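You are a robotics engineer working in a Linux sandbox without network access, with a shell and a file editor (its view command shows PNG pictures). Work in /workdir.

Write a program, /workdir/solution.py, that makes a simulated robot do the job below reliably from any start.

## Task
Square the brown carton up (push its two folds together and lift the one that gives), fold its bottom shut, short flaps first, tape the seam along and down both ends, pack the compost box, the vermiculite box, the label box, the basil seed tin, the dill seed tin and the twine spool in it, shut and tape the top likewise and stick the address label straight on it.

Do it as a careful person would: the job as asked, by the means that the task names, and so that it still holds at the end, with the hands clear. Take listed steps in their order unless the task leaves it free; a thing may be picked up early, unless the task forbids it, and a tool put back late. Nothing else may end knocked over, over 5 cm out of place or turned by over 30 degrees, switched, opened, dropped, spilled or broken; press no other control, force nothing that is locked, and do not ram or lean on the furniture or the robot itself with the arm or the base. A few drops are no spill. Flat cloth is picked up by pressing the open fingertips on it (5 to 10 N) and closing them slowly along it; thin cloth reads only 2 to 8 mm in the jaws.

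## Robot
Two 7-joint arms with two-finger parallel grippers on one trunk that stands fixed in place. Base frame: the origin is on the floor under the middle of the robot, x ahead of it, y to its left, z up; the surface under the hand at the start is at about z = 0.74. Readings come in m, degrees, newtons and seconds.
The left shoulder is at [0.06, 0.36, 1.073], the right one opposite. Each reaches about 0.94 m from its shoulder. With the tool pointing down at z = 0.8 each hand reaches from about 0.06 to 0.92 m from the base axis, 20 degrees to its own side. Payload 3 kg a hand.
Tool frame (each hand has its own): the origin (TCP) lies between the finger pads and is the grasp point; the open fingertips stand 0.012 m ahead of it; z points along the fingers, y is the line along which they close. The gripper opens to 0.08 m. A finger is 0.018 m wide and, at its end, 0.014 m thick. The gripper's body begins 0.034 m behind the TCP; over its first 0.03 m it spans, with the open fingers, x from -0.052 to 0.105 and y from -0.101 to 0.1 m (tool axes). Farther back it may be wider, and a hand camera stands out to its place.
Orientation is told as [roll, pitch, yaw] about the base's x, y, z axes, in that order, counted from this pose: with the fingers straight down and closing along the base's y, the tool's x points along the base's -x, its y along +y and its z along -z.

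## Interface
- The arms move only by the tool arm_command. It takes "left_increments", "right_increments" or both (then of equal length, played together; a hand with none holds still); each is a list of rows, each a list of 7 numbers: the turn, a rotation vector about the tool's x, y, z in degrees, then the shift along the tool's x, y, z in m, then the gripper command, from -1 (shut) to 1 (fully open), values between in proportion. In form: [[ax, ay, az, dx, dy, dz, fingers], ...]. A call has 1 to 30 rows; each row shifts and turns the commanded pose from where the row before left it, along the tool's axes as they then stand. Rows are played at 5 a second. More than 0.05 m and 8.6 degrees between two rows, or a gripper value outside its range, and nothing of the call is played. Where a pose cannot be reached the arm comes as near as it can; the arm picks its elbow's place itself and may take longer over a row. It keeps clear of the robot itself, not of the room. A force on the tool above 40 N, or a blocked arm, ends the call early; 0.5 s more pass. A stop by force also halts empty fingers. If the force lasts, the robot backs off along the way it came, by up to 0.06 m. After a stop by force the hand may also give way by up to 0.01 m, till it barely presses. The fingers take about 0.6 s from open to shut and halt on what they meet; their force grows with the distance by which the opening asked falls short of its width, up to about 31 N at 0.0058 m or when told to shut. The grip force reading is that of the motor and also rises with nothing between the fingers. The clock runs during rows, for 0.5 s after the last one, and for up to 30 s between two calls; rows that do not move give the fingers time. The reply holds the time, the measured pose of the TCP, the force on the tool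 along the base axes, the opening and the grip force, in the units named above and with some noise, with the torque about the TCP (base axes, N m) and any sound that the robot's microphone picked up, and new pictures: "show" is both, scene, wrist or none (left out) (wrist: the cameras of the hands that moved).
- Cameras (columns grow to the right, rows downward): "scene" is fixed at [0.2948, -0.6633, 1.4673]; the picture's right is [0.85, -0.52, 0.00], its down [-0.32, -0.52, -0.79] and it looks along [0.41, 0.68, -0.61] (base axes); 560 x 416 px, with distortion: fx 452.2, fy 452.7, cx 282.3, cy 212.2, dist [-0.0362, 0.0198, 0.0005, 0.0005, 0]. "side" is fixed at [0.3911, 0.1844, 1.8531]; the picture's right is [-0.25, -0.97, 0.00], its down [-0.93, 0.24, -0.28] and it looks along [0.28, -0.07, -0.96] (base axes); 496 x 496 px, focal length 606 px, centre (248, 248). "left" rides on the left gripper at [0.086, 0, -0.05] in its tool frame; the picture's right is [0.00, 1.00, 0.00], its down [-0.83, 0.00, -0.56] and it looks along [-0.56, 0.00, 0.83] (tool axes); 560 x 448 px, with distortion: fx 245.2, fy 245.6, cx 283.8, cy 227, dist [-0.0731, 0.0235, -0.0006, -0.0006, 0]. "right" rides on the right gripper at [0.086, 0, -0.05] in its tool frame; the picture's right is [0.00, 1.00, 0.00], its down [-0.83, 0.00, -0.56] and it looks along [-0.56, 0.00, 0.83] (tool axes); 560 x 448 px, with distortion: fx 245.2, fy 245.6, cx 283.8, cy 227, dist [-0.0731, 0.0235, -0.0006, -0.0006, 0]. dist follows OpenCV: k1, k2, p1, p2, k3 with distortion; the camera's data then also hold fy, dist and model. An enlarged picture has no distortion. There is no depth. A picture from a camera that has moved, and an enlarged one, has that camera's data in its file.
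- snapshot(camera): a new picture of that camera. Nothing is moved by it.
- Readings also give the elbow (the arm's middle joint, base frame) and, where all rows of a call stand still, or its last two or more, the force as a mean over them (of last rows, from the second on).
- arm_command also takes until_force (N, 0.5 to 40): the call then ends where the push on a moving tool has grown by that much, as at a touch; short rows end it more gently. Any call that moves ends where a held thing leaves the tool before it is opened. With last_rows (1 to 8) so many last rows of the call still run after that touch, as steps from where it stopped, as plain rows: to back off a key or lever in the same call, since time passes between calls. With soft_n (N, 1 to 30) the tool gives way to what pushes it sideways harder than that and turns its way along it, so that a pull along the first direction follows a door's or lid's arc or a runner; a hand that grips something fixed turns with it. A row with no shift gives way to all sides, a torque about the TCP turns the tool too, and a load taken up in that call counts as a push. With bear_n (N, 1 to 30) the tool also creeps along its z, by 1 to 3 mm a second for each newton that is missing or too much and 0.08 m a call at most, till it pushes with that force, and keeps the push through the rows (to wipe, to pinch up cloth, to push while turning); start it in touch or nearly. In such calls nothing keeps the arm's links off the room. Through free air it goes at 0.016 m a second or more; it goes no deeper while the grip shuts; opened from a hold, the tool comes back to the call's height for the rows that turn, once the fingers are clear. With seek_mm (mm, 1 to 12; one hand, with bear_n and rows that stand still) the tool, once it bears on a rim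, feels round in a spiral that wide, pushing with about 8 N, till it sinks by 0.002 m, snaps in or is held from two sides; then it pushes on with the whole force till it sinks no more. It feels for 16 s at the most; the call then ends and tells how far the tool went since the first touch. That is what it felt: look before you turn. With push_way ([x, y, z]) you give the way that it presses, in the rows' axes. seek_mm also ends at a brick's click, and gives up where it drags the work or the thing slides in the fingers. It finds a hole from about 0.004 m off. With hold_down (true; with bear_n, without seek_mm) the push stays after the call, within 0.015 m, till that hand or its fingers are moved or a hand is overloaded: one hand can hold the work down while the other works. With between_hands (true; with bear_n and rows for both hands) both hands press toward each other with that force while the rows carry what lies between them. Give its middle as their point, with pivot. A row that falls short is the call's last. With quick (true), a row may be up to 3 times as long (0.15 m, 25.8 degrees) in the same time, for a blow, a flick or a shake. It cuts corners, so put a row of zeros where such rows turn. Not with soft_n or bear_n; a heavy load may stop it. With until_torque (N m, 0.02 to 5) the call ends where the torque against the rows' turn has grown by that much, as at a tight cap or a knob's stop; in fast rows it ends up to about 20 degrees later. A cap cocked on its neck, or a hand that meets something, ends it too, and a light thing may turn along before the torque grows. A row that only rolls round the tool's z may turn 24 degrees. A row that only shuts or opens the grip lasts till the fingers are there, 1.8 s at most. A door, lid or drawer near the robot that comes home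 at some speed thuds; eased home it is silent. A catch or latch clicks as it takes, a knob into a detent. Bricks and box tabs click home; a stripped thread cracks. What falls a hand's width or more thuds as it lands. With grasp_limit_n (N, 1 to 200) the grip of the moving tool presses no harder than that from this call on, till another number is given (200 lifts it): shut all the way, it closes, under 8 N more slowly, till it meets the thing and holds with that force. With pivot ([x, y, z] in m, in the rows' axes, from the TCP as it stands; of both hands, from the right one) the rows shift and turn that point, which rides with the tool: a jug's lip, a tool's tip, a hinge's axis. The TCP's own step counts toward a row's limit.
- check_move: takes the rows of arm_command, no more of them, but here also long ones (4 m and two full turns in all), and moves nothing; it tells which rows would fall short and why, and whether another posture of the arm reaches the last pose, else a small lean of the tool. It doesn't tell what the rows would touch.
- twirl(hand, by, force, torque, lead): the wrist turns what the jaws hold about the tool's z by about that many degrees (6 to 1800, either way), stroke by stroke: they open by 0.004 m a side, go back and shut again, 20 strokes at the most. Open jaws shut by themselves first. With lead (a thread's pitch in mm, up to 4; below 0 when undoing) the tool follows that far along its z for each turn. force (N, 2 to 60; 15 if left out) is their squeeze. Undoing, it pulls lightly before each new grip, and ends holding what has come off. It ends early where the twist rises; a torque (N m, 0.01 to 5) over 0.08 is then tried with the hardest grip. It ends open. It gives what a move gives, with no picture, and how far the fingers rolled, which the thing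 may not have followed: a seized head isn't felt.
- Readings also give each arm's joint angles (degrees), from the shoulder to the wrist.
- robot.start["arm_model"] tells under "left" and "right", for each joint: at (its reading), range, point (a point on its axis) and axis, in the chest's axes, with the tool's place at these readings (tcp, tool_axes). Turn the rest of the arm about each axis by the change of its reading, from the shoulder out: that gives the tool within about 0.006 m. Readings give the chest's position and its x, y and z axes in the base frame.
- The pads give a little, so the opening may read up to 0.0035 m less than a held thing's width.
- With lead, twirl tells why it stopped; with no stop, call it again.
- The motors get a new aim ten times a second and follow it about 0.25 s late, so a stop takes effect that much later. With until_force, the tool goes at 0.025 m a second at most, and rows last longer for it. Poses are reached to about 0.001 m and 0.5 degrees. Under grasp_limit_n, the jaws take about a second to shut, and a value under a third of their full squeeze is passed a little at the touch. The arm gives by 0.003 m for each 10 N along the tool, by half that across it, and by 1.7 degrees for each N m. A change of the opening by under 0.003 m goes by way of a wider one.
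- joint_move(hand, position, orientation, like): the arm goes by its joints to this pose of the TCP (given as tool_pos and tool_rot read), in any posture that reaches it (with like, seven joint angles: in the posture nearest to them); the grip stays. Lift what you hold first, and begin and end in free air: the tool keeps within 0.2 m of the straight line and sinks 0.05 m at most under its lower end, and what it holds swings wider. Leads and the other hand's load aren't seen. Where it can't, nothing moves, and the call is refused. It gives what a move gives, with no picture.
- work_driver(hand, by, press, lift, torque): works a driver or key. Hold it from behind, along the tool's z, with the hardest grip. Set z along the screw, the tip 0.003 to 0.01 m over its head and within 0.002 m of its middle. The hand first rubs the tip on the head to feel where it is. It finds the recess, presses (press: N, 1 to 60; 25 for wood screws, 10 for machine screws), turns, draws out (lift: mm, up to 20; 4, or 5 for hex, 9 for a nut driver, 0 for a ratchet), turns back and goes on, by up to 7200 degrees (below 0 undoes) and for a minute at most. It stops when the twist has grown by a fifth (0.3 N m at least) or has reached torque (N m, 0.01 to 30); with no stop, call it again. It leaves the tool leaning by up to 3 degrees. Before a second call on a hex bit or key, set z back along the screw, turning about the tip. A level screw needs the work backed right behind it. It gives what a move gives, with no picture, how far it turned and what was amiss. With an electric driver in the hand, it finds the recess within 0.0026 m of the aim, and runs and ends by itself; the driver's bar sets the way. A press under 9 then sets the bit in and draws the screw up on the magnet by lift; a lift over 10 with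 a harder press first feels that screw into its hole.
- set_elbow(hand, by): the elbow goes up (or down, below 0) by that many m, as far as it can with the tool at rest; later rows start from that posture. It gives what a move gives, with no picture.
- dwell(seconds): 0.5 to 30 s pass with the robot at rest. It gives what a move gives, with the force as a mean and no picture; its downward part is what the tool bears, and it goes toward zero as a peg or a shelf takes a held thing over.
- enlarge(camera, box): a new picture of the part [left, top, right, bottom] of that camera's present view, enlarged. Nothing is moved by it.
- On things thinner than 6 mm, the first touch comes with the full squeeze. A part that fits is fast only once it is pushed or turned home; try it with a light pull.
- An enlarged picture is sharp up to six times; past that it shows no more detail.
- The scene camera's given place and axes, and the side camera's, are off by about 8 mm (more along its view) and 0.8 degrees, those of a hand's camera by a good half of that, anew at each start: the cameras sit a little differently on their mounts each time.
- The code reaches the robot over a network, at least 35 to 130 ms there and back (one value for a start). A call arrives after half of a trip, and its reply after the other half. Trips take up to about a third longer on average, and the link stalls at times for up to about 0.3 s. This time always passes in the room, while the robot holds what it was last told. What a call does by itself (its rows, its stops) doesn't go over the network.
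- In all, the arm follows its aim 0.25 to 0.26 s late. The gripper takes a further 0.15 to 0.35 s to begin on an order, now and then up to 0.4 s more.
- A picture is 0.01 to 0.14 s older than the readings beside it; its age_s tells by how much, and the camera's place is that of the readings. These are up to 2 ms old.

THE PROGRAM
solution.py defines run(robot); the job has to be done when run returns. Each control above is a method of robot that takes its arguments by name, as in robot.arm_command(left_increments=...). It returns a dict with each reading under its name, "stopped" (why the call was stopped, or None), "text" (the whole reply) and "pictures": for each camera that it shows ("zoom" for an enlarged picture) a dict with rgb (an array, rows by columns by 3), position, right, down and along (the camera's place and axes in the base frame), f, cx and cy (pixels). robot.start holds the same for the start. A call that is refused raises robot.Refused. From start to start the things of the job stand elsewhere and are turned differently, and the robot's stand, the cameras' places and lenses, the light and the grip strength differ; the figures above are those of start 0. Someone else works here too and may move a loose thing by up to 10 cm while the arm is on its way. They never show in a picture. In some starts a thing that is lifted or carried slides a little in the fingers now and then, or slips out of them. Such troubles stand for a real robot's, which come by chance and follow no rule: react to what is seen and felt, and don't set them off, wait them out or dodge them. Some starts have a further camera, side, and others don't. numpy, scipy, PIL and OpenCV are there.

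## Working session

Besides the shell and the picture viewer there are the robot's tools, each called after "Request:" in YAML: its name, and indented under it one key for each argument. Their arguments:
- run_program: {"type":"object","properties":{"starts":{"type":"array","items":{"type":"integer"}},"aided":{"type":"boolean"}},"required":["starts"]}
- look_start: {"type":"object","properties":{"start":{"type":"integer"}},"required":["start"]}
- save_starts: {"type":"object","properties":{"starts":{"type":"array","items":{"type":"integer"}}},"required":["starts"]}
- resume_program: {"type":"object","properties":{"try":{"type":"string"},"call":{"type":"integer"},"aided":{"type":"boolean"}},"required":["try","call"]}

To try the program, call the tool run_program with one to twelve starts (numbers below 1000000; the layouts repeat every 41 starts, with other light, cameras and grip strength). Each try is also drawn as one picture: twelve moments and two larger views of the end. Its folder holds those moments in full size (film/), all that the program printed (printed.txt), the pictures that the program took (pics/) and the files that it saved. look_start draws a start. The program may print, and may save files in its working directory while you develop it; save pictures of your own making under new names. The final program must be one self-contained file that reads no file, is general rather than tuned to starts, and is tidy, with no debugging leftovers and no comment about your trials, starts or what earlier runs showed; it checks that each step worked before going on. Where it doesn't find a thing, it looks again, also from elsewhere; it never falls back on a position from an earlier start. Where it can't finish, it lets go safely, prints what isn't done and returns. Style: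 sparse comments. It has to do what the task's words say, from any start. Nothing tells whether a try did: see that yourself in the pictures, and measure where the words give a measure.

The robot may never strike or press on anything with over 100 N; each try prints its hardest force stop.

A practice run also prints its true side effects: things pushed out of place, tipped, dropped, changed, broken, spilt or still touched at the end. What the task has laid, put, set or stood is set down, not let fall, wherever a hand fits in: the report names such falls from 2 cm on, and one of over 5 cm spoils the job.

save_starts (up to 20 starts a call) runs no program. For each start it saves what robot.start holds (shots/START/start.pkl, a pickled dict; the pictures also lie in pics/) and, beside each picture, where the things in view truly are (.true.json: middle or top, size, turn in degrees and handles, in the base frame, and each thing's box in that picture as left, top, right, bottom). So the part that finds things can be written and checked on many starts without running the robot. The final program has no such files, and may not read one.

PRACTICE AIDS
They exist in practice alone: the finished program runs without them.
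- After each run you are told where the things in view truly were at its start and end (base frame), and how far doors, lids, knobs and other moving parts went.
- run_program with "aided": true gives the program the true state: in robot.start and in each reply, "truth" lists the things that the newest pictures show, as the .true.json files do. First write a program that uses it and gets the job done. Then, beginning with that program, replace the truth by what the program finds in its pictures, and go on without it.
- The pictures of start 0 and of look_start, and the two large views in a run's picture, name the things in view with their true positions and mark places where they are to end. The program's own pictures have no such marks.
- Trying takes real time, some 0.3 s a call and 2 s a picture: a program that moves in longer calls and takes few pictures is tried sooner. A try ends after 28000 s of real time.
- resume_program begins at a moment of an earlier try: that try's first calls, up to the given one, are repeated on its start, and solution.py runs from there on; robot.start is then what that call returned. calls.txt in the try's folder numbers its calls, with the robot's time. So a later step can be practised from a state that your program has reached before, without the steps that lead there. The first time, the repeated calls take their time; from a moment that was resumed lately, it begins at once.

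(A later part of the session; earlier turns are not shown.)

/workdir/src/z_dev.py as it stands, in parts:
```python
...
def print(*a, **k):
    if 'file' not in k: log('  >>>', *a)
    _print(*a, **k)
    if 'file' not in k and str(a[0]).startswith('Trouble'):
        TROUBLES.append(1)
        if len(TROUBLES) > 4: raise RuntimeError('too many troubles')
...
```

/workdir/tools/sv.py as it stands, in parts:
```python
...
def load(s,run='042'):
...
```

View /workdir/tmp/a.png

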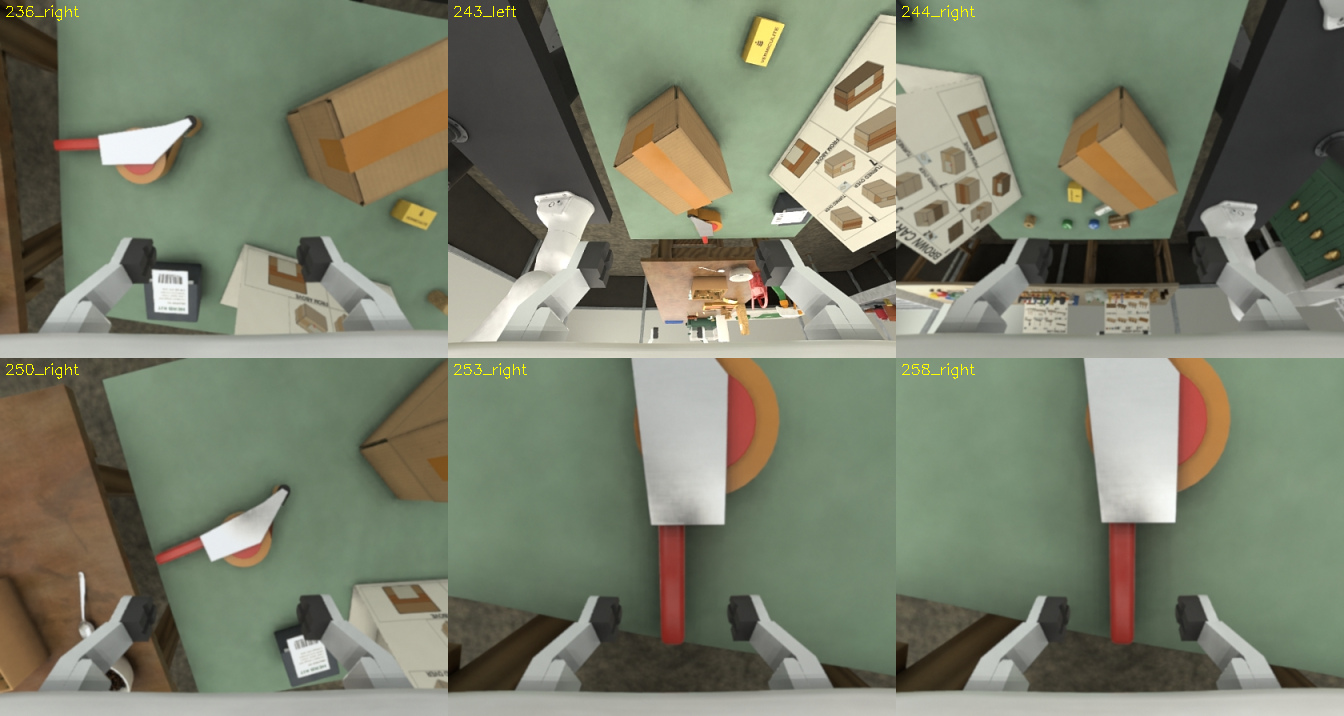

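```bash
cd /workdir; cat src/b_arm.py
```

```text
# ---------------------------------------------------------------- the arms

DOWN = np.diag([-1.0, 1.0, -1.0])
CHEST = vec(0, 0, 1.073)
SHOULDER = {h: vec(0.06, 0.36 * SIDE[h], 1.073) for h in HANDS}
JOINT_MIN = vec(-164, -99, -164, 6, -164, -33, -209)
JOINT_MAX = vec(164, 99, 164, 174, 164, 179, 119)
CAMERA = vec(0.086, 0, -0.05)
CAMERA_AXES = vec((0, -0.827, -0.5623), (1, 0, 0), (0, -0.5623, 0.827))
TIP = 0.012
OPEN, SHUT = 0.08, 0.0
GENTLE, UNLIMITED = 18, 200


def leaning(out, angle):
    """Fingers down, the hand leaning toward out, its camera on that side."""
    return frame(-Z * cos(angle) - out * sin(angle), out)


def home(hand, outward=10, reach=0.55):
    """At the usual reach, the upper arm can stand upright there and turn freely."""
    return level(SHOULDER[hand] + reach * heading(outward * SIDE[hand]), 1.08), leaning(SIDE[hand] * Y, 0)


def inner_tip_at(point, R, gap=None):
    return point - R @ vec(-0.009, 0, TIP), R, gap


def outer_tip_at(point, R, gap=None):
    return point - R @ vec(0.009, 0, TIP), R, gap


def shifted(pose, by):
    return (pose[0] + by, *pose[1:])


def looking(eye, target, right):
    along = unit(target - eye)
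    right = unit(right - along * (right @ along))
    u, _, v = np.linalg.svd(np.column_stack([right, np.cross(along, right), along]) @ CAMERA_AXES.T)
    return eye - u @ v @ CAMERA, u @ v


def margins(q):
    margin = np.minimum(q - JOINT_MIN, JOINT_MAX - q)
    margin[:, 3] = np.minimum(margin[:, 3] * 1.5, q[:, 3] - 35)
    return margin.min(1)


def twisted(q):
    return (q[:, 2] / 60) ** 2 + (q[:, 4] / 60) ** 2


def elbow_out(q):
    return twisted(q) + np.maximum(0, 40 + q[:, 1] * np.sin(np.radians(q[:, 0])))


def wrist_over(q):
    return ((q[:, 4] + 120) / 8) ** 2


def postures(hand, p, R):
    """Joint angles that reach a pose, one set for each step of the last joint, with their margins to the limits."""
    m = -SIDE[hand]
    q7 = np.arange(-205, 118, 3.0)
    c, s = np.cos(np.radians(m * q7))[:, None], np.sin(np.radians(m * q7))[:, None]
    x, y, z = R.T
    axis6, offset6 = s * x + c * y, s * y - c * x
    wrist = p - 0.207 * z - 0.088 * offset6 - SHOULDER[hand]
    d, e = np.linalg.norm(wrist, axis=-1), unit(wrist)
    upper, fore = math.hypot(0.316, 0.0825), math.hypot(0.384, 0.0825)
    found = []
    with np.errstate(invalid='ignore'):
        at_wrist = np.arccos((fore ** 2 + d * d - upper ** 2) / (2 * fore * d)) + math.atan(0.0825 / 0.384)
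        at_shoulder = np.arccos((upper ** 2 + d * d - fore ** 2) / (2 * upper * d)) + math.atan(0.0825 / 0.316)
        ez, ex = e @ z, (e * offset6).sum(-1)
        for branch in (1, -1):
            bend = (np.arctan2(ex, ez) + branch * np.arccos(np.cos(at_wrist) / np.hypot(ez, ex)))[:, None]
            axis5 = np.cos(bend) * z + np.sin(bend) * offset6
            up = -unit(axis5 - e * (axis5 * e).sum(-1, keepdims=True))
            axis3 = np.cos(at_shoulder)[:, None] * e + np.sin(at_shoulder)[:, None] * up
            axis4 = np.cross(up, e)
            q1, q2 = np.degrees(np.arctan2(axis3[:, 1], axis3[:, 0])), np.degrees(np.arccos(axis3[:, 2]))
            q3, q6 = angle_about(unit(np.cross(Z, axis3)), axis4, axis3), angle_about(axis5, z, axis6)
            rest = [angle_about(axis3, axis5, axis4), m * angle_about(axis4, axis6, axis5), (q6 + 90) % 360 - 90, q7]
            found += [np.stack([m * q1, q2, m * q3, *rest], -1),
                      np.stack([m * (q1 % 360 - 180), -q2, m * (q3 % 360 - 180), *rest], -1)]
    q = np.vstack(found)
    q = q[margins(q) > 0]
    return q, margins(q)


def natural(hand, p, R):
    """The least twisted posture at a pose, and its margin."""
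    q, margin = postures(hand, p, R)
    if not len(q):
        return None, -1
    i = np.argmin((20 / (margin + 2)) ** 2 + twisted(q))
    return q[i], margin[i]


def between(poses, step=0.03, sweep=6):
    out = [poses[0][:2]]
    for (p, R, *_), (q, Q, *_) in zip(poses, poses[1:]):
        spin = Rotation.from_matrix(Q @ R.T).as_rotvec()
        n = max(1, math.ceil(max(dist(p, q) / step, math.degrees(dist(spin)) / sweep) - 1e-6))
        out += [(p + (q - p) * t, Rotation.from_rotvec(spin * t).as_matrix() @ R) for t in np.arange(1, n + 1) / n]
    return out


def kinematics(model, q):
    """The tool's places, axes and Jacobians at many postures."""
    R, t, points, axes = np.tile(np.eye(3), (len(q), 1, 1)), CHEST, [], []
    for angle, at, point, axis in zip(q.T, model['at'], np.array(model['point']), unit(model['axis'])):
        points.append(R @ point + t)
        axes.append(R @ axis)
        R = R @ Rotation.from_rotvec(np.outer(np.radians(angle - at), axis)).as_matrix()
        t = points[-1] - R @ point
    tcp = R @ model['tcp'] + t
    return tcp, R @ np.transpose(model['tool_axes']), np.dstack([np.cross(axes, tcp - points), axes]).transpose(1, 2, 0)


def followed(model, q, poses):
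    """The arm follows poses with the least joint motion: where that takes these postures, and their least margins."""
    least = np.full(len(q), 90.0)
    for p, R, *_ in poses:
        for _ in range(2):
            tcp, axes, jacobian = kinematics(model, q)
            miss = np.c_[p - tcp, Rotation.from_matrix(R @ axes.transpose(0, 2, 1)).as_rotvec()]
            q = q + np.degrees(np.linalg.pinv(jacobian) @ miss[..., None])[..., 0]
        least = np.minimum(least, margins(q))
    return q, least


def route(model, hand, start, approach, work, bias):
    """The cost and the chain of postures to one that gets through the work; the bias adds to the last posture's cost."""
    q, cost, history = np.array([start], float), np.zeros(1), []
    for p, R in approach:
        before, (q, margin) = q, postures(hand, p, R)
        if not len(q):
            return np.inf, None
        jump = np.abs(q[:, None] - before).max(-1)
        total = cost + (jump / 15) ** 2 + (jump / 25) ** 6
        cost = total.min(1) + 0.3 * (20 / (margin + 2)) ** 2
        history.append((q, total.argmin(1)))
    kept = np.where(np.abs(q[:, None] - q).max(-1) < 10, followed(model, q, work)[1], np.inf).min(1)
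    cost += 4 * (20 / (np.maximum(kept, 0) + 2)) ** 2 - np.minimum(kept, 0) + 5 * bias(q)
    i, chain = cost.argmin(), []
    for q, back in history[::-1]:
        chain.insert(0, q[i])
        i = back[i]
    return cost.min(), chain


def swing(start, goal, turns=0):
    """Poses on a straight way to the goal, and how far they twist about the fingers."""
    (p0, R0), (p, R) = start[:2], goal[:2]
    axis = np.cross(R0[:, 2], R[:, 2])
    tip = math.degrees(math.atan2(dist(axis), R0[:, 2] @ R[:, 2]))
    twist = angle_about(turn(axis, tip) @ R0[:, 0], R[:, 0], R[:, 2]) + 360 * turns
    n = max(1, math.ceil(max(dist(p, p0) / 0.045, math.hypot(twist, tip) / 7.9)))
    way = [(p0 + (p - p0) * t, turn(axis, tip * t) @ R0 @ turn(Z, twist * t)) for t in np.arange(1, n + 1) / n]
    way[0] += tuple(goal[2:])
    return way, twist


def windings(hand, q, way):
    """The way with the shortest twists and, if that nears the last joint's end, with a turn more on its highest leg."""
    legs = list(zip(way, way[1:]))
    twists = [swing(*leg)[1] for leg in legs]
    sweep = wrap(bearing(way[-1][0] - SHOULDER[hand]) - bearing(way[0][0] - SHOULDER[hand]))
    roll = q[6] + q[4] * cos(q[5]) - SIDE[hand] * (sweep + sum(twists)) + 45
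    free = max(range(len(legs)), key=lambda i: (abs(twists[i]) > 25, min(p[0][2] for p in legs[i])))
    return [[pose for i, leg in enumerate(legs) for pose in swing(*leg, turns * (i == free))[0]]
            for turns in [0] + [np.sign(roll) * SIDE[hand]] * int(abs(roll) > 145)]


class Arms:
    """Moves the hands through poses (place, axes and, if it is to change, the opening) in the base frame."""

    def __init__(self, robot):
        self.robot, self.last, self.models = robot, robot.start, robot.start['arm_model']
        self.mount = {h: np.zeros(9) for h in HANDS}
        self.opening = {h: OPEN for h in HANDS}
        self.aim, self.bearing = {}, {}
        self.heard = ''
        for hand in HANDS:
            self.resync(hand)

    def place(self, hand):
        return vec(*self.last[hand + '_tool_pos']) - self.mount[hand][6:]

    def axes(self, hand):
        return Rotation.from_euler('xyz', self.last[hand + '_tool_rot'], degrees=True).as_matrix() @ DOWN

    def force(self, hand):
        return vec(*self.last[hand + '_contact_force'])

    def gap(self, hand):
        return self.last[hand + '_finger_gap']

    def joints(self, hand):
        return vec(*self.last[hand + '_joint angles'])

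    def resync(self, hand):
        R = self.axes(hand)
        push = R.T @ self.force(hand)
        give = R @ (push * (0.00015, 0.00015, 0.0003)) if dist(push) > 2.5 else 0
        self.aim[hand] = (self.place(hand) - give, R)

    def by(self, hand, *shifts):
        return [shifted(self.aim[hand], s) for s in shifts]

    def rows(self, hand, goal, n):
        p, R = self.aim[hand]
        if len(goal) > 2 and goal[2] is not None:
            self.opening[hand] = goal[2]
        spin = Rotation.from_matrix(R.T @ goal[1]).as_rotvec() / n
        out = []
        for _ in range(n):
            out.append([*np.degrees(spin), *(R.T @ (goal[0] - p) / n), min(1, self.opening[hand] / 0.04 - 1)])
            R = R @ Rotation.from_rotvec(spin).as_matrix()
        self.aim[hand] = goal[:2]
        return [[float(x) for x in row] for row in out]

    def go(self, ways, step=0.046, sweep=8.1, hold=0, jolts=1, **options):
        """Plays the hands' lists of poses side by side; tells whether an asked-for touch ended it."""
        rows, legs = {h: [] for h in ways}, []
        for i in range(max(map(len, ways.values()))):
            goals = {h: way[min(i, len(way) - 1)] for h, way in ways.items()}
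            n = max(len(between([self.aim[h], goal], step, sweep)) - 1 for h, goal in goals.items())
            for h, goal in goals.items():
                rows[h] += self.rows(h, goal, n)
            legs += [i] * n
        for h in ways:
            self.bearing.pop(h, None)
            rows[h] += [[0.0] * 6 + rows[h][-1][6:]] * hold
        self.heard, stopped = '', None
        for i in range(0, max(map(len, rows.values())), 30):
            self.last = self.robot.arm_command(**{h + '_increments': r[i:i + 30] for h, r in rows.items()}, **options)
            self.heard += self.last['text']
            stopped = self.last['stopped']
            if stopped:
                break
        for h in ways:
            if stopped or 'bear_n' in options or dist(self.place(h), self.aim[h][0]) > 0.004 + 0.0004 * dist(self.force(h)):
                self.resync(h)
        jolt = bool(stopped) and 'passed its limit' in stopped
        if not stopped or 'as was asked' in stopped or jolt and 'until_force' in options:
            return bool(stopped)
        if not (jolt and jolts):
            raise Failed(stopped.split(';')[0])
        for h, force in list(self.bearing.items()):
            self.resync(h)
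            self.bear_down(h, force)
        row = re.search(r'row (\d+)', stopped)
        leg = legs[min(i + (int(row[1]) if row else 30), len(legs)) - 1]
        return self.go({h: way[min(leg, len(way) - 1):] for h, way in ways.items()}, step, sweep, hold, jolts - 1, **options)

    def move(self, hand, *poses, **options):
        return self.go({hand: list(poses)}, **options)

    def shift(self, hand, *shifts, **options):
        return self.go({hand: self.by(hand, *shifts)}, **options)

    def grip(self, hand, opening, hold=4):
        self.move(hand, (*self.aim[hand], opening), hold=hold)

    def squeeze(self, hand, limit):
        self.move(hand, (*self.aim[hand], SHUT), hold=5, grasp_limit_n=limit)

    def release(self, hand, opening):
        self.grip(hand, opening)
        self.move(hand, self.aim[hand], grasp_limit_n=UNLIMITED)

    def press(self, hand, pose, force, hold, **options):
        """Goes to the pose while bearing straight down with the force."""
        self.move(hand, pose, hold=hold, bear_n=force, push_way=(self.aim[hand][1].T @ -Z).tolist(), **options)

    def bear_down(self, hand, force):
        """Leaves the hand pushing down until it is moved again."""
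        self.press(hand, self.aim[hand], force, 8, hold_down=True)
        self.bearing[hand] = force

    def touch(self, hand, pose, way, force, step=0.003):
        """Feels along the way for what is expected at the pose; tells how far beyond it that lay (inf: nowhere)."""
        beyond = -np.inf
        for _ in range(4):
            if not self.move(hand, shifted(pose, way), step=step, until_force=force):
                return np.inf
            before, beyond = beyond, (self.place(hand) - pose[0]) @ unit(way)
            if beyond > -0.004 or beyond - before < 0.0015:
                break
        return beyond

    def wait(self, seconds):
        self.last = self.robot.dwell(seconds=seconds)

    def arrived(self, hand, pose, slack=0.008):
        return (dist(self.place(hand), pose[0]) < slack
                and Rotation.from_matrix(self.axes(hand).T @ pose[1]).magnitude() < 7.5 * slack)

    def steer(self, hand, way, work=(), bias=twisted):
        """Follows the way by short joint moves, ending in a posture that suits the work."""
        model, start, reached, routes = self.models[hand], self.aim[hand], 0, []
        for winding in windings(hand, self.joints(hand), [start] + way):
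            approach = [start] * 5 + between([start] + winding) + [way[-1][:2]] * 3
            routes.append((*route(model, hand, self.joints(hand), approach, between(way[-1:] + list(work)), bias), approach))
        _, chain, approach = min(routes, key=lambda r: r[0])
        if not chain:
            raise Failed(f'the {hand} arm cannot reach there')
        for k, pose in enumerate(approach):
            if k + 1 < len(approach):
                straight = kinematics(model, np.linspace(self.joints(hand), chain[k + 1], 5))[0]
                aside = np.linalg.norm(straight[:, None] - [a[0] for a in approach[reached:k + 2]], axis=-1).min(1).max()
                if aside < 0.03 and np.abs(chain[k + 1] - self.joints(hand)).max() < 55:
                    continue
            if self.joint_move(hand, pose, chain[k]):
                reached = k
        if not self.arrived(hand, way[-1]):
            self.move(hand, *approach[reached:], hold=1)
        if not self.arrived(hand, way[-1]):
            raise Failed(f'the {hand} arm did not get into its posture')
        self.aim[hand] = way[-1][:2]

    def fly(self, ways, work=None, hold=0):
        """Moves through free air; by the joints where the arm would meet a limit on the way or in the work after it."""
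        work, easy = work or {}, {}
        for h, way in ways.items():
            for winding in windings(h, self.joints(h), [self.aim[h]] + way):
                q, least = followed(self.models[h], self.joints(h)[None], winding)
                later = followed(self.models[h], q, between(way[-1:] + work.get(h, [])))[1]
                if least[0] > 1 and later[0] > (7 if h in work else 4):
                    easy.setdefault(h, winding)
        if easy:
            self.go(easy, hold=hold)
        for h in sorted(ways, key=lambda h: h in easy):
            if h not in easy:
                self.steer(h, ways[h], work.get(h, ()))
            elif not self.arrived(h, ways[h][-1]):
                self.steer(h, ways[h][-1:], work.get(h, ()))
            if ways[h][-1][2:] not in ((), (None,), (self.opening[h],)):
                self.grip(h, ways[h][-1][2], 2)

    def travel(self, goals, height, work=None, hold=0):
        """Flies to the goals, crossing the table at the given height."""
        def aloft(hand, p, R):
            out = level(p - SHOULDER[hand], 0)
            least, most = 0.36 + max(0, 0.2 * R[:, 2] @ unit(out)), np.interp(height, (0.92, 1), (0.74, 0.64))
            return p if p[2] >= height else level(SHOULDER[hand] + unit(out) * np.clip(dist(out), least, most), height)

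        ways = {}
        for h, goal in goals.items():
            p, R = self.aim[h]
            lift = next((up for up in (0.06, 0.03) if natural(h, p + up * Z, R)[1] > 5), 0)
            ways[h] = [(p + min(lift, height - p[2]) * Z, R), (aloft(h, p, R), R)] if p[2] < height - 0.01 else []
            ways[h] += [(aloft(h, *goal[:2]), *goal[1:]), goal] if goal[0][2] < height else [goal]
        self.fly(ways, work, hold)

    def joint_move(self, hand, pose, posture):
        self.bearing.pop(hand, None)
        angles = Rotation.from_matrix(pose[1] @ DOWN.T).as_euler('xyz', degrees=True)
        try:
            self.last = self.robot.joint_move(hand=hand, position=(pose[0] + self.mount[hand][6:]).tolist(),
                                              orientation=angles.tolist(), like=posture.tolist())
        except self.robot.Refused:
            return False
        self.resync(hand)
        if self.last['stopped']:
            raise Failed(self.last['stopped'].split(';')[0])
        return True

    def unwind(self, hand, outward):
        """Straightens an arm that is at home."""
        pose, posture = home(hand, outward), vec(-outward, 0, 0, 117, 0, 63, -90 - outward)
        if abs(self.joints(hand)[1]) > 25:
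            self.last = self.robot.set_elbow(hand=hand, by=0.4)
            self.resync(hand)
        if np.abs(self.joints(hand) - posture).max() > 12:
            self.joint_move(hand, shifted(pose, 0.04 * Z), posture)

    def untwist(self, hand):
        """An arm's posture drifts as it works; tells whether it could be set right on the spot."""
        q, posture = self.joints(hand), natural(hand, *self.aim[hand])[0]
        off = np.inf if posture is None else np.abs(q - posture).max()
        return off < 12 or off < 75 and self.joint_move(hand, self.aim[hand], posture)
```

```bash
cd /workdir; grep -l "pass_gun" runs/*/printed.txt; f=$(grep -l "pass_gun" runs/*/printed.txt | tail -1); n=$(grep -n "pass_gun" $f | head -1 | cut -d: -f1); sed -n "$((n-14)),$((n+12))p" $f | cut -c1-260
```

```text
Usage: sed [OPTION]... {script-only-if-no-other-script} [input-file]...

  -n, --quiet, --silent
                 suppress automatic printing of pattern space
      --debug
                 annotate program execution
  -e script, --expression=script
                 add the script to the commands to be executed
  -f script-file, --file=script-file
                 add the contents of script-file to the commands to be executed
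  --follow-symlinks
                 follow symlinks when processing in place
  -i[SUFFIX], --in-place[=SUFFIX]
                 edit files in place (makes backup if SUFFIX supplied)
  -l N, --line-length=N
                 specify the desired line-wrap length for the 'l' command
  --posix
                 disable all GNU extensions.
  -E, -r, --regexp-extended
                 use extended regular expressions in the script
                 (for portability use POSIX -E).
  -s, --separate
                 consider files as separate rather than as a single,
                 continuous long stream.
      --sandbox
                 operate in sandbox mode (disable e/r/w commands).
  -u, --unbuffered
                 load minimal amounts of data from the input files and flush
                 the output buffers more often
  -z, --null-data
                 separate lines by NUL characters
      --help     display this help and exit
      --version  output version information and exit

If no -e, --expression, -f, or --file option is given, then the first
non-option argument is taken as the sed script to interpret.  All
remaining arguments are names of input files; if no input files are
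specified, then the standard input is read.

GNU sed home page: <https://www.gnu.org/software/sed/>.
General help using GNU software: <https://www.gnu.org/gethelp/>.
```

```bash
cd /workdir; ls -d runs/058* runs/060*; for r in runs/058* runs/060_start213; do echo == $r; grep -n -E "take|Trouble" $r/printed.txt | cut -c1-230 | tail -32; done
```

```text
runs/058_start142
runs/060_start209
runs/060_start211
runs/060_start213
runs/060_start220
== runs/058_start142
== runs/060_start213
1:Trouble: stopped (right hand): the held thing left the tool.
2:Trouble: stopped in row 10 (right hand): the held thing left the tool.
3:Trouble: stopped in row 28 (right hand): the held thing left the tool.
```

```bash
cd /workdir; ls runs/058_start142 runs/060_start213 | head -40; cat tools/anom.py | head -30; cat src/z_dev.py | head -70
```

```text
runs/058_start142:
calls.txt
film
film.png
log.txt
pics
pics.pkl
printed.txt
solution.py
state1.pkl

runs/060_start213:
calls.txt
film
film.png
layout.pkl
log.txt
pics
pics.pkl
printed.txt
solution.py
state0.pkl
state1.pkl
state2.pkl
state3.pkl
state4.pkl
state5.pkl
state6.pkl
state7.pkl
state8.pkl
"""anom.py RUN..: unusual lines of a log"""
import re,sys,numpy as np
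for run in sys.argv[1:]:
    L=open(f'/workdir/runs/{run}/log.txt').read().split('\n'); print('==',run)
    for i,l in enumerate(L):
        w=l.split()
        if '|' in l:
            site='>'.join(w[2].split('>')[-3:]); nx=L[i+1] if L[i+1].strip().startswith('!') else ''
            F=max(np.linalg.norm(eval(f)) for f in re.findall(r'F(\[.*?\])',l))
            lim=22 if re.search('hold_flaps|bear_down|press|fold|raise_wall|stick_label|hold_aside|shut_top',site) else 12
            odd=re.sub(r"heard: (rip|snap)(, (rip|snap))*|stopped in row \d+ \(\w+ hand\): the force on the tool changed.*|[\[\]'!\", ]+$",'',nx).strip(" ![]',\"")
            if F>lim or odd: print(w[0],site,f'F{F:.0f}',re.sub(r'out of reach, approached as far as the arm can|\(the readings.*|the force on the tool','',odd)[:110])
        elif 'REFUSED' in l: 
            if 'REFUSED' not in L[i-1]: print('  REF','>'.join(w[1].split('>')[-4:-1]))
        elif '>>>' in l or ' False ' in l and 'find' not in l: print(l[:110])
        elif 'tape shows' in l: print('  tape',w[2])
        elif re.search(r'err\(mm,deg\) (\[.*?\]) (\S+)',l) and ' True ' in l and 'age 0' in l:
            m=re.search(r'err\(mm,deg\) (\[.*?\]) (\S+)',l)
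            if np.linalg.norm(eval(m[1]))>4.5: print('  err',l[4:30],m[1],m[2])


# ==== development harness (not part of the final program)
import pickle, traceback, time as _time, os
_log = open('log.txt', 'w')
def log(*a):
    print(*[np.round(x, 4).tolist() if isinstance(x, np.ndarray) else round(float(x), 4) if isinstance(x, float) else x for x in a], file=_log, flush=True)
class Spy:
    def __init__(s, r, n): s.r = r; s.n = n; s.start = r.start; s.Refused = r.Refused; s.T = {}; s.note(r.start); s.pics = []; s.last = r.start
    def note(s, out):
        for x in out.get('truth') or []: s.T[x['name']] = dict(x, n=s.n)
    def __getattr__(s, k):
        def call(**kw):
            fr = [f for f in traceback.extract_stack()[:-1] if f.filename == __file__ or f.filename.endswith('solution.py')]
            where = '>'.join(f'{f.name}:{f.lineno}' for f in fr if f.name not in ('run', 'call', 'go', 'move', 'shift', 'fly', 'view', 'look', '<listcomp>', 'wrapped'))[-70:]
            try: out = getattr(s.r, k)(**kw)
            except s.r.Refused as e:
                log('   REFUSED', where, k, str(e)[:160]); raise
            s.n += 1; s.note(out)
            extra = [x for x in out['text'].split('\n') if not any(x.startswith(p) for p in ('t:', 'left_', 'right_', 'stops so far', 'chest', 'right joints', 'left joints'))]
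            if k == 'snapshot':
                s.pics.append((s.n, kw['camera'], out['pictures'][kw['camera']], out.get('truth'), s.last.get(kw['camera'] + '_finger_gap')))
                log(s.n, where, 'PIC', kw['camera']); return out
            s.last = out
            hs = [h for h in HANDS if h + '_increments' in kw or kw.get('hand') == h] or HANDS
            log(s.n, out['t'], where, *[f"|{h[0]} {np.round(out[h + '_tool_pos'], 3).tolist()} F{out[h + '_contact_force']} g{out[h + '_finger_gap']:.3f} q{np.round(out[h + '_joint angles']).astype(int).tolist()}".replace(', ', ',') for h in hs], *(['\n      !', str(extra)[:260]] if extra else []))
            return out
        return call
def true_pose(th, T):
    n = {'flat carton': 'brown carton', 'tape gun': 'red tape gun', 'carton': 'brown carton'}.get(th.name, th.name)
    if n not in T or th.pose is None: return ''
    x = T[n]; c = np.array(x['centre'][:2]); y = x['yaw']
    if th.name == 'flat carton': c = c + .075 * heading(y)[:2]
    if th.name == 'carton' and th.middle != HALF_WIDTH:
        w = heading(y + 90)[:2]; c = c + .07675 * w * np.sign((th.pose[:2] - c) @ w)
    if n == 'red tape gun': y += 180
    if n == 'address label': y += 90
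    fl = ' '.join(sorted(''.join(w[0] for w in k.split()[2:]) + f"={v['now']:.0f}" for k, v in T.items() if 'now' in v and th.name == 'carton' and v['n'] >= x['n'] - 1))
    return f"err(mm,deg) {np.round((th.pose[:2] - c) * 1e3, 1).tolist()} {wrap(th.pose[2] - y, 180):.1f} tilt {x.get('tilt')} age {SPY.n - x['n']} {fl}"
def _wrap(fn):
    def wrapped(thing, views, *a, **k):
        ok = fn(thing, views, *a, **k)
        log('   ', fn.__name__, thing.name, ok, thing.pose if thing.pose is not None else None, np.array(agreement(thing, views)).round(2) if thing.pose is not None else '', true_pose(thing, SPY.T))
        SPY.fits.append((SPY.n, len(views), thing.name, ok, thing.pose, getattr(thing, 'middle', None)))
        return ok
    return wrapped
follow, find = _wrap(follow), _wrap(find)
_hub = hub_slip
def hub_slip(view):
    out = _hub(view); log('    hub', out.round(1), {k: v for k, v in SPY.T.get('red tape gun', {}).items() if k in ('tilt', 'yaw')}); return out
_shows = Job.tape_contrast
def _ts(job):
    ok = _shows(job); log('    tape shows', round(float(ok), 2)); return ok
Job.tape_contrast = _ts
_col = coloured
def coloured(*a):
    out = _col(*a); log('    coloured', out); return out
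_print = print
def print(*a, **k):
    if 'file' not in k: log('  >>>', *a)
    _print(*a, **k)
    if 'file' not in k and str(a[0]).startswith('Trouble'):
        TROUBLES.append(1)
        if len(TROUBLES) > 4: raise RuntimeError('too many troubles')
TROUBLES = []
def run(robot):
    global SPY
    k0, state = 0, None
    if RESUME:
        n0, k0, state = pickle.load(open(RESUME, 'rb'))
```

```bash
cd /workdir; for r in runs/058_start142 runs/060_start213; do echo == $r; grep -n -A1 -E "recover_gun:[0-9]+>take" $r/log.txt | grep -v "^--" | cut -c1-250 | head -24; grep -n "hub\|tape gun True" $r/log.txt | cut -c1-160 | tail -22; done; sed -n 70,100p src/z_dev.py
```

```text
== runs/058_start142
49:49 268.6 42>experiment:2239>recover_gun:2076>take:1356>approach:1345>travel:434 |l [0.775,0.201,0.849] F[0.2,0.2,-0.4] g0.060 q[24,65,-11,48,-12,85,-49]
50:50 <lambda>:2242>experiment:2239>recover_gun:2076>take:1356>approach:1345 PIC left
51-    find tape gun True [0.8277, 0.1063, 470.6601] [0.88, 0.76] err(mm,deg) [68.7, -183.7] -0.3 tilt 176 age 0 
53:51 270.1 <lambda>:2243><lambda>:2242>experiment:2239>recover_gun:2076>take:1359 |l [0.775,0.201,0.836] F[-1.1,-0.5,0.1] g0.060 q[23,67,-11,47,-12,85,-48]
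54:52 273.6 <lambda>:2243><lambda>:2242>experiment:2239>recover_gun:2076>take:1360 |l [0.776,0.203,0.763] F[-0.7,-0.1,0.2] g0.060 q[22,77,-10,39,-12,83,-48]
55:53 276.2 3><lambda>:2242>experiment:2239>recover_gun:2076>take:1361>squeeze:346 |l [0.776,0.203,0.763] F[-0.3,-0.1,0.4] g0.021 q[22,77,-10,39,-12,83,-47]
56:54 <lambda>:2243><lambda>:2242>experiment:2239>recover_gun:2076>take:1367 PIC left
57-    hub [nan, nan, nan] {'yaw': 111.0, 'tilt': 176}
58:55 277.9 <lambda>:2243><lambda>:2242>experiment:2239>recover_gun:2076>take:1368 |l [0.776,0.2,0.834] F[-0.4,0.2,-2.8] g0.022 q[23,67,-10,46,-12,85,-48]
59-56 281.0 42>experiment:2239>recover_gun:2077>pass_gun:2047>rest:1207>travel:434 |l [0.604,0.454,1.079] F[0.6,0.2,-5.2] g0.022 q[6,1,-16,116,0,63,-100] |r [0.601,-0.454,1.079] F[0.6,-0.2,-0.1] g0.060 q[-12,0,2,117,0,63,-100]
10:    find tape gun True [0.7811, 0.2854, 287.7881] [0.97, 0.85] err(mm,deg) [0.1, -0.6] -0.2 tilt 176 age 0 
15:    find tape gun True [0.7817, 0.2864, 287.5132] [0.95, 0.84] err(mm,deg) [0.7, 0.4] -0.5 tilt 176 age 0 
24:    find tape gun True [0.7378, 0.3552, 128.2665] [0.83, 0.59] err(mm,deg) [-33.2, 60.2] 19.3 tilt 176 age 0 
34:    find tape gun True [0.7707, 0.2945, 288.8133] [0.99, 0.92] err(mm,deg) [-0.3, -0.5] -0.2 tilt 176 age 0 
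38:    find tape gun True [0.7705, 0.2954, 288.3991] [0.99, 0.89] err(mm,deg) [-0.5, 0.4] -0.6 tilt 176 age 0 
47:    find tape gun True [0.7239, 0.3489, 130.2786] [0.82, 0.58] err(mm,deg) [-35.1, 58.9] 19.3 tilt 176 age 0 
48:    find tape gun True [0.7591, 0.2899, 290.1548] [0.9, 0.77] err(mm,deg) [0.1, -0.1] -0.8 tilt 176 age 0 
51:    find tape gun True [0.8277, 0.1063, 470.6601] [0.88, 0.76] err(mm,deg) [68.7, -183.7] -0.3 tilt 176 age 0 
52:    find tape gun True [0.7584, 0.2894, 290.7908] [1.0, 0.9] err(mm,deg) [-0.6, -0.6] -0.2 tilt 176 age 0 
57:    hub [nan, nan, nan] {'yaw': 111.0, 'tilt': 176}
74:    hub [-4.5, 3.9, -4.5] {'yaw': -9.0, 'tilt': 3}
82:    find tape gun True [0.8584, -0.0354, 175.334] [0.96, 0.89] err(mm,deg) [1.4, 1.6] 0.3 tilt 0 age 0 
83:    find tape gun True [0.6765, -0.019, -6.0362] [0.74, 0.65] err(mm,deg) [-180.5, 18.0] -1.0 tilt 0 age 0 
86:    find tape gun True [0.8583, -0.0359, 175.2139] [0.97, 0.92] err(mm,deg) [1.3, 1.1] 0.2 tilt 0 age 0 
87:    find tape gun True [0.6772, -0.0196, -5.9479] [0.73, 0.66] err(mm,deg) [-179.8, 17.4] -0.9 tilt 0 age 0 
92:    hub [-1.9, 3.8, -5.2] {'yaw': -5.0, 'tilt': 0}
96:    hub [-1.8, 3.9, -4.8] {'yaw': -5.0, 'tilt': 0}
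104:    find tape gun True [0.8767, -0.0338, 175.7271] [0.97, 0.92] err(mm,deg) [0.7, 1.2] 0.7 tilt 0 age 0 
105:    find tape gun True [0.6935, -0.0188, -5.4149] [0.74, 0.66] err(mm,deg) [-182.5, 16.2] -0.4 tilt 0 age 0 
== runs/060_start213
635:480 993.4 attempt:2136>recover_gun:2105>take:1383>approach:1372>travel:434 |r [0.622,-0.23,0.85] F[0.6,-0.5,0.2] g0.060 q[12,31,8,109,-33,61,-38]
636:481 attempt:2136>recover_gun:2105>take:1383>approach:1372 PIC right
637-    follow tape gun True [0.5897, -0.3119, 79.1905] [1.0, 0.89] 
638:482 994.5 attempt:2136>recover_gun:2105>take:1386 |r [0.624,-0.229,0.836] F[-0.3,0.5,-0.2] g0.060 q[12,33,8,108,-34,60,-38]
639:483 998.0 attempt:2136>recover_gun:2105>take:1387 |r [0.625,-0.23,0.763] F[0.5,-0.2,0.6] g0.060 q[13,42,6,105,-36,54,-34]
640:484 1000.4 attempt:2136>recover_gun:2105>take:1388>squeeze:346 |r [0.625,-0.23,0.763] F[-0.9,1.1,-0.2] g0.022 q[13,42,6,105,-36,54,-34]
641:485 attempt:2136>recover_gun:2105>take:1395 PIC right
642-    hub [nan, nan, nan] {}
643:486 1002.0 attempt:2136>recover_gun:2105>take:1397 |r [0.624,-0.229,0.833] F[0.2,-0.3,-4.7] g0.022 q[12,33,8,108,-33,59,-38]
644-487 1004.8 attempt:2136>recover_gun:2106>pass_gun:2075>rest:1232>travel:434 |l [0.601,0.454,1.079] F[0.2,0.8,-0.8] g0.080 q[10,0,-20,118,0,63,-100] |r [0.602,-0.454,1.08] F[0.3,-0.2,-3.3] g0.022 q[-9,0,-1,117,0,63,-100]
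554:    hub [-5.4, -3.2, -5.8] {}
565:    find tape gun True [0.5915, -0.412, -88.9097] [0.98, 0.95] 
570:    find tape gun True [0.5909, -0.4119, -88.9637] [1.0, 0.98] 
577:    follow tape gun True [0.5921, -0.4115, -89.2139] [0.99, 0.96] 
582:    hub [-5.6, -3.1, -4.8] {}
606:    find tape gun True [0.7341, -0.2672, 85.5779] [0.94, 0.74] 
611:    find tape gun True [0.7341, -0.2656, 85.5685] [0.98, 0.83] 
624:    follow tape gun True [0.7356, -0.2655, 86.4332] [0.98, 0.7] 
634:    find tape gun True [0.5878, -0.3134, 79.2082] [1.0, 0.98] 
637:    follow tape gun True [0.5897, -0.3119, 79.1905] [1.0, 0.89] 
642:    hub [nan, nan, nan] {}
662:    hub [-2.2, 3.3, 4.6] {}
670:    follow tape gun True [0.6509, 0.1226, 127.6893] [0.97, 0.93] 
675:    follow tape gun True [0.6524, 0.1209, 127.3427] [1.0, 0.96] 
680:    hub [-4.2, -3.1, -5.5] {}
684:    hub [1.9, -3.0, -4.8] {}
692:    follow tape gun True [0.6983, -0.4672, 142.9347] [0.98, 0.93] 
705:    follow tape gun True [0.6981, -0.4673, 142.891] [1.0, 0.94] 
710:    hub [-6.6, -2.8, -5.3] {}
721:    hub [-1.5, -3.0, -3.2] {}
779:    hub [-1.5, -3.0, -5.7] {}
787:    follow tape gun True [0.4887, -0.3949, 97.5929] [0.98, 0.89] 
        n0, k0, state = pickle.load(open(RESUME, 'rb'))
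    SPY = Spy(robot, n0 if RESUME else 0); SPY.__dict__['fits'] = []
    SPY.start.setdefault('arm_model', None)
    job = Job(SPY)
    if state:
        arms = state.pop('arms'); job.arms.__dict__.update(arms)
        for t in [job.flat, job.gun, job.label, job.leaflet, job.carton] + job.goods: t.__dict__.update(state['things'][t.name])
        job.__dict__.update(state['job']); job.packed = [g for g in job.goods if g.name in state['packed']]
        job.homes = {t: state['homes'][t.name] for t in [job.gun, job.label, job.leaflet] + job.goods if t.name in state['homes']}
    try:
        for k, (name, step) in enumerate(job.steps()):
            if k < k0: continue
            things = [job.flat, job.gun, job.label, job.leaflet, job.carton] + job.goods
            pickle.dump((SPY.n, k, dict(arms={a: v for a, v in job.arms.__dict__.items() if a not in ('robot', 'last')},
                things={t.name: {a: v for a, v in t.__dict__.items() if a in ('pose', 'middle', 'bottom', 'face', 'size', 'parts', 'hold', 'period', 'fallen', 'sided', 'overturned', 'veils', 'slack')} for t in things}, packed=[g.name for g in job.packed], homes={t.name: p for t, p in job.homes.items()},
                job={a: v for a, v in job.__dict__.items() if a not in ('arms', 'flat', 'gun', 'label', 'leaflet', 'carton', 'goods', 'packed', 'homes', 'views')})), open(f'state{k}.pkl', 'wb'))
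            if k > LAST: break
            log('=====', k, name, 'call', SPY.n); t0 = _time.process_time()
            job.attempt(step) if hasattr(job, 'attempt') else step()
            log('      cpu', round(_time.process_time() - t0, 1))
            if k == 0: pickle.dump(({t.name: t.pose for t in job.others()}, job.table), open('layout.pkl', 'wb'))
            if k == 0: log('   mounts', *[m * 1e3 for m in job.arms.mount.values()], *[f'\n      {t.name} {np.round(t.pose, 3).tolist()} {true_pose(t, SPY.T)}' for t in job.others()])
    except Exception as e:
        log('FAILED', traceback.format_exc()[-700:]); print('FAILED', name, repr(e))
        try:
            for h in HANDS: SPY.snapshot(camera=h)
        except Exception: pass
    pickle.dump((SPY.pics, SPY.fits, job.arms.mount), open('pics.pkl', 'wb'))
```

```bash
cd /workdir; cat > tmp/edge.py <<'E'
import json,cv2,numpy as np
d='runs/062_start227/pics/'
def ray(n,u,v):
    c=json.load(open(d+n+'.json')); K=np.array([[c['f'],0,c['cx']],[0,c['fy'],c['cy']],[0,0,1]])
    x,y=cv2.undistortPoints(np.array([[[u,v]]],float),K,np.array(c['dist'],float))[0,0]
    return np.array(c['position']),x*np.array(c['right'])+y*np.array(c['down'])+np.array(c['along'])
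def at(n,u,v,z):
    p,r=ray(n,u,v); return (p+r*(z-p[2])/r[2]).round(3)
for u,v in ((75/.8,(400-358)/.8),(105/.8,(520-358)/.8),(125/.8,(590-358)/.8)): print('side',at('250_right',u,v,.85), at('250_right',u,v,.8))
for u,v in ((104/.8,(380-358)/.8),(158/.8,(560-358)/.8)): print('table',at('250_right',u,v,.74))
E
python3 tmp/edge.py; python3 - <<'E'
import pickle,glob,numpy as np
for f in sorted(glob.glob('/workdir/runs/0[56]*/layout.pkl'))[-8:]:
    t=pickle.load(open(f,'rb'))[1]; print(f[14:26],t.min(0).round(3),t.max(0).round(3))
E
python3 -c "
import cv2
im=cv2.imread('/workdir/runs/062_start227/pics/250_right.png'); a=sorted(__import__('glob').glob('/workdir/runs/062_start227/film/*')); print(a)"
```

```text
side [ 0.318 -0.641  0.85 ] [ 0.29  -0.671  0.8  ]
side [ 0.495 -0.654  0.85 ] [ 0.495 -0.686  0.8  ]
side [ 0.621 -0.661  0.85 ] [ 0.641 -0.695  0.8  ]
table [ 0.236 -0.64   0.74 ]
table [ 0.608 -0.634  0.74 ]
059_start208 [ 0.172 -0.594] [1.02 0.63]
059_start211 [ 0.18  -0.594] [1.012 0.614]
059_start215 [ 0.172 -0.834] [1.036 0.414]
059_start236 [ 0.324 -0.466] [1.148 0.742]
060_start209 [ 0.22  -0.666] [1.076 0.574]
060_start211 [ 0.18  -0.594] [1.012 0.614]
060_start213 [ 0.18 -0.65] [1.02  0.574]
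060_start220 [ 0.172 -0.594] [1.02 0.63]
['/workdir/runs/062_start227/film/00_0s.png', '/workdir/runs/062_start227/film/01_42s.png', '/workdir/runs/062_start227/film/02_80s.png', '/workdir/runs/062_start227/film/03_110s.png', '/workdir/runs/062_start227/film/04_163s.png', '/workdir/runs/062_start227/film/05_236s.png', '/workdir/runs/062_start227/film/06_334s.png', '/workdir/runs/062_start227/film/07_473s.png', '/workdir/runs/062_start227/film/08_653s.png', '/workdir/runs/062_start227/film/09_766s.png', '/workdir/runs/062_start227/film/10_898s.png', '/workdir/runs/062_start227/film/11_1000s.png']
```

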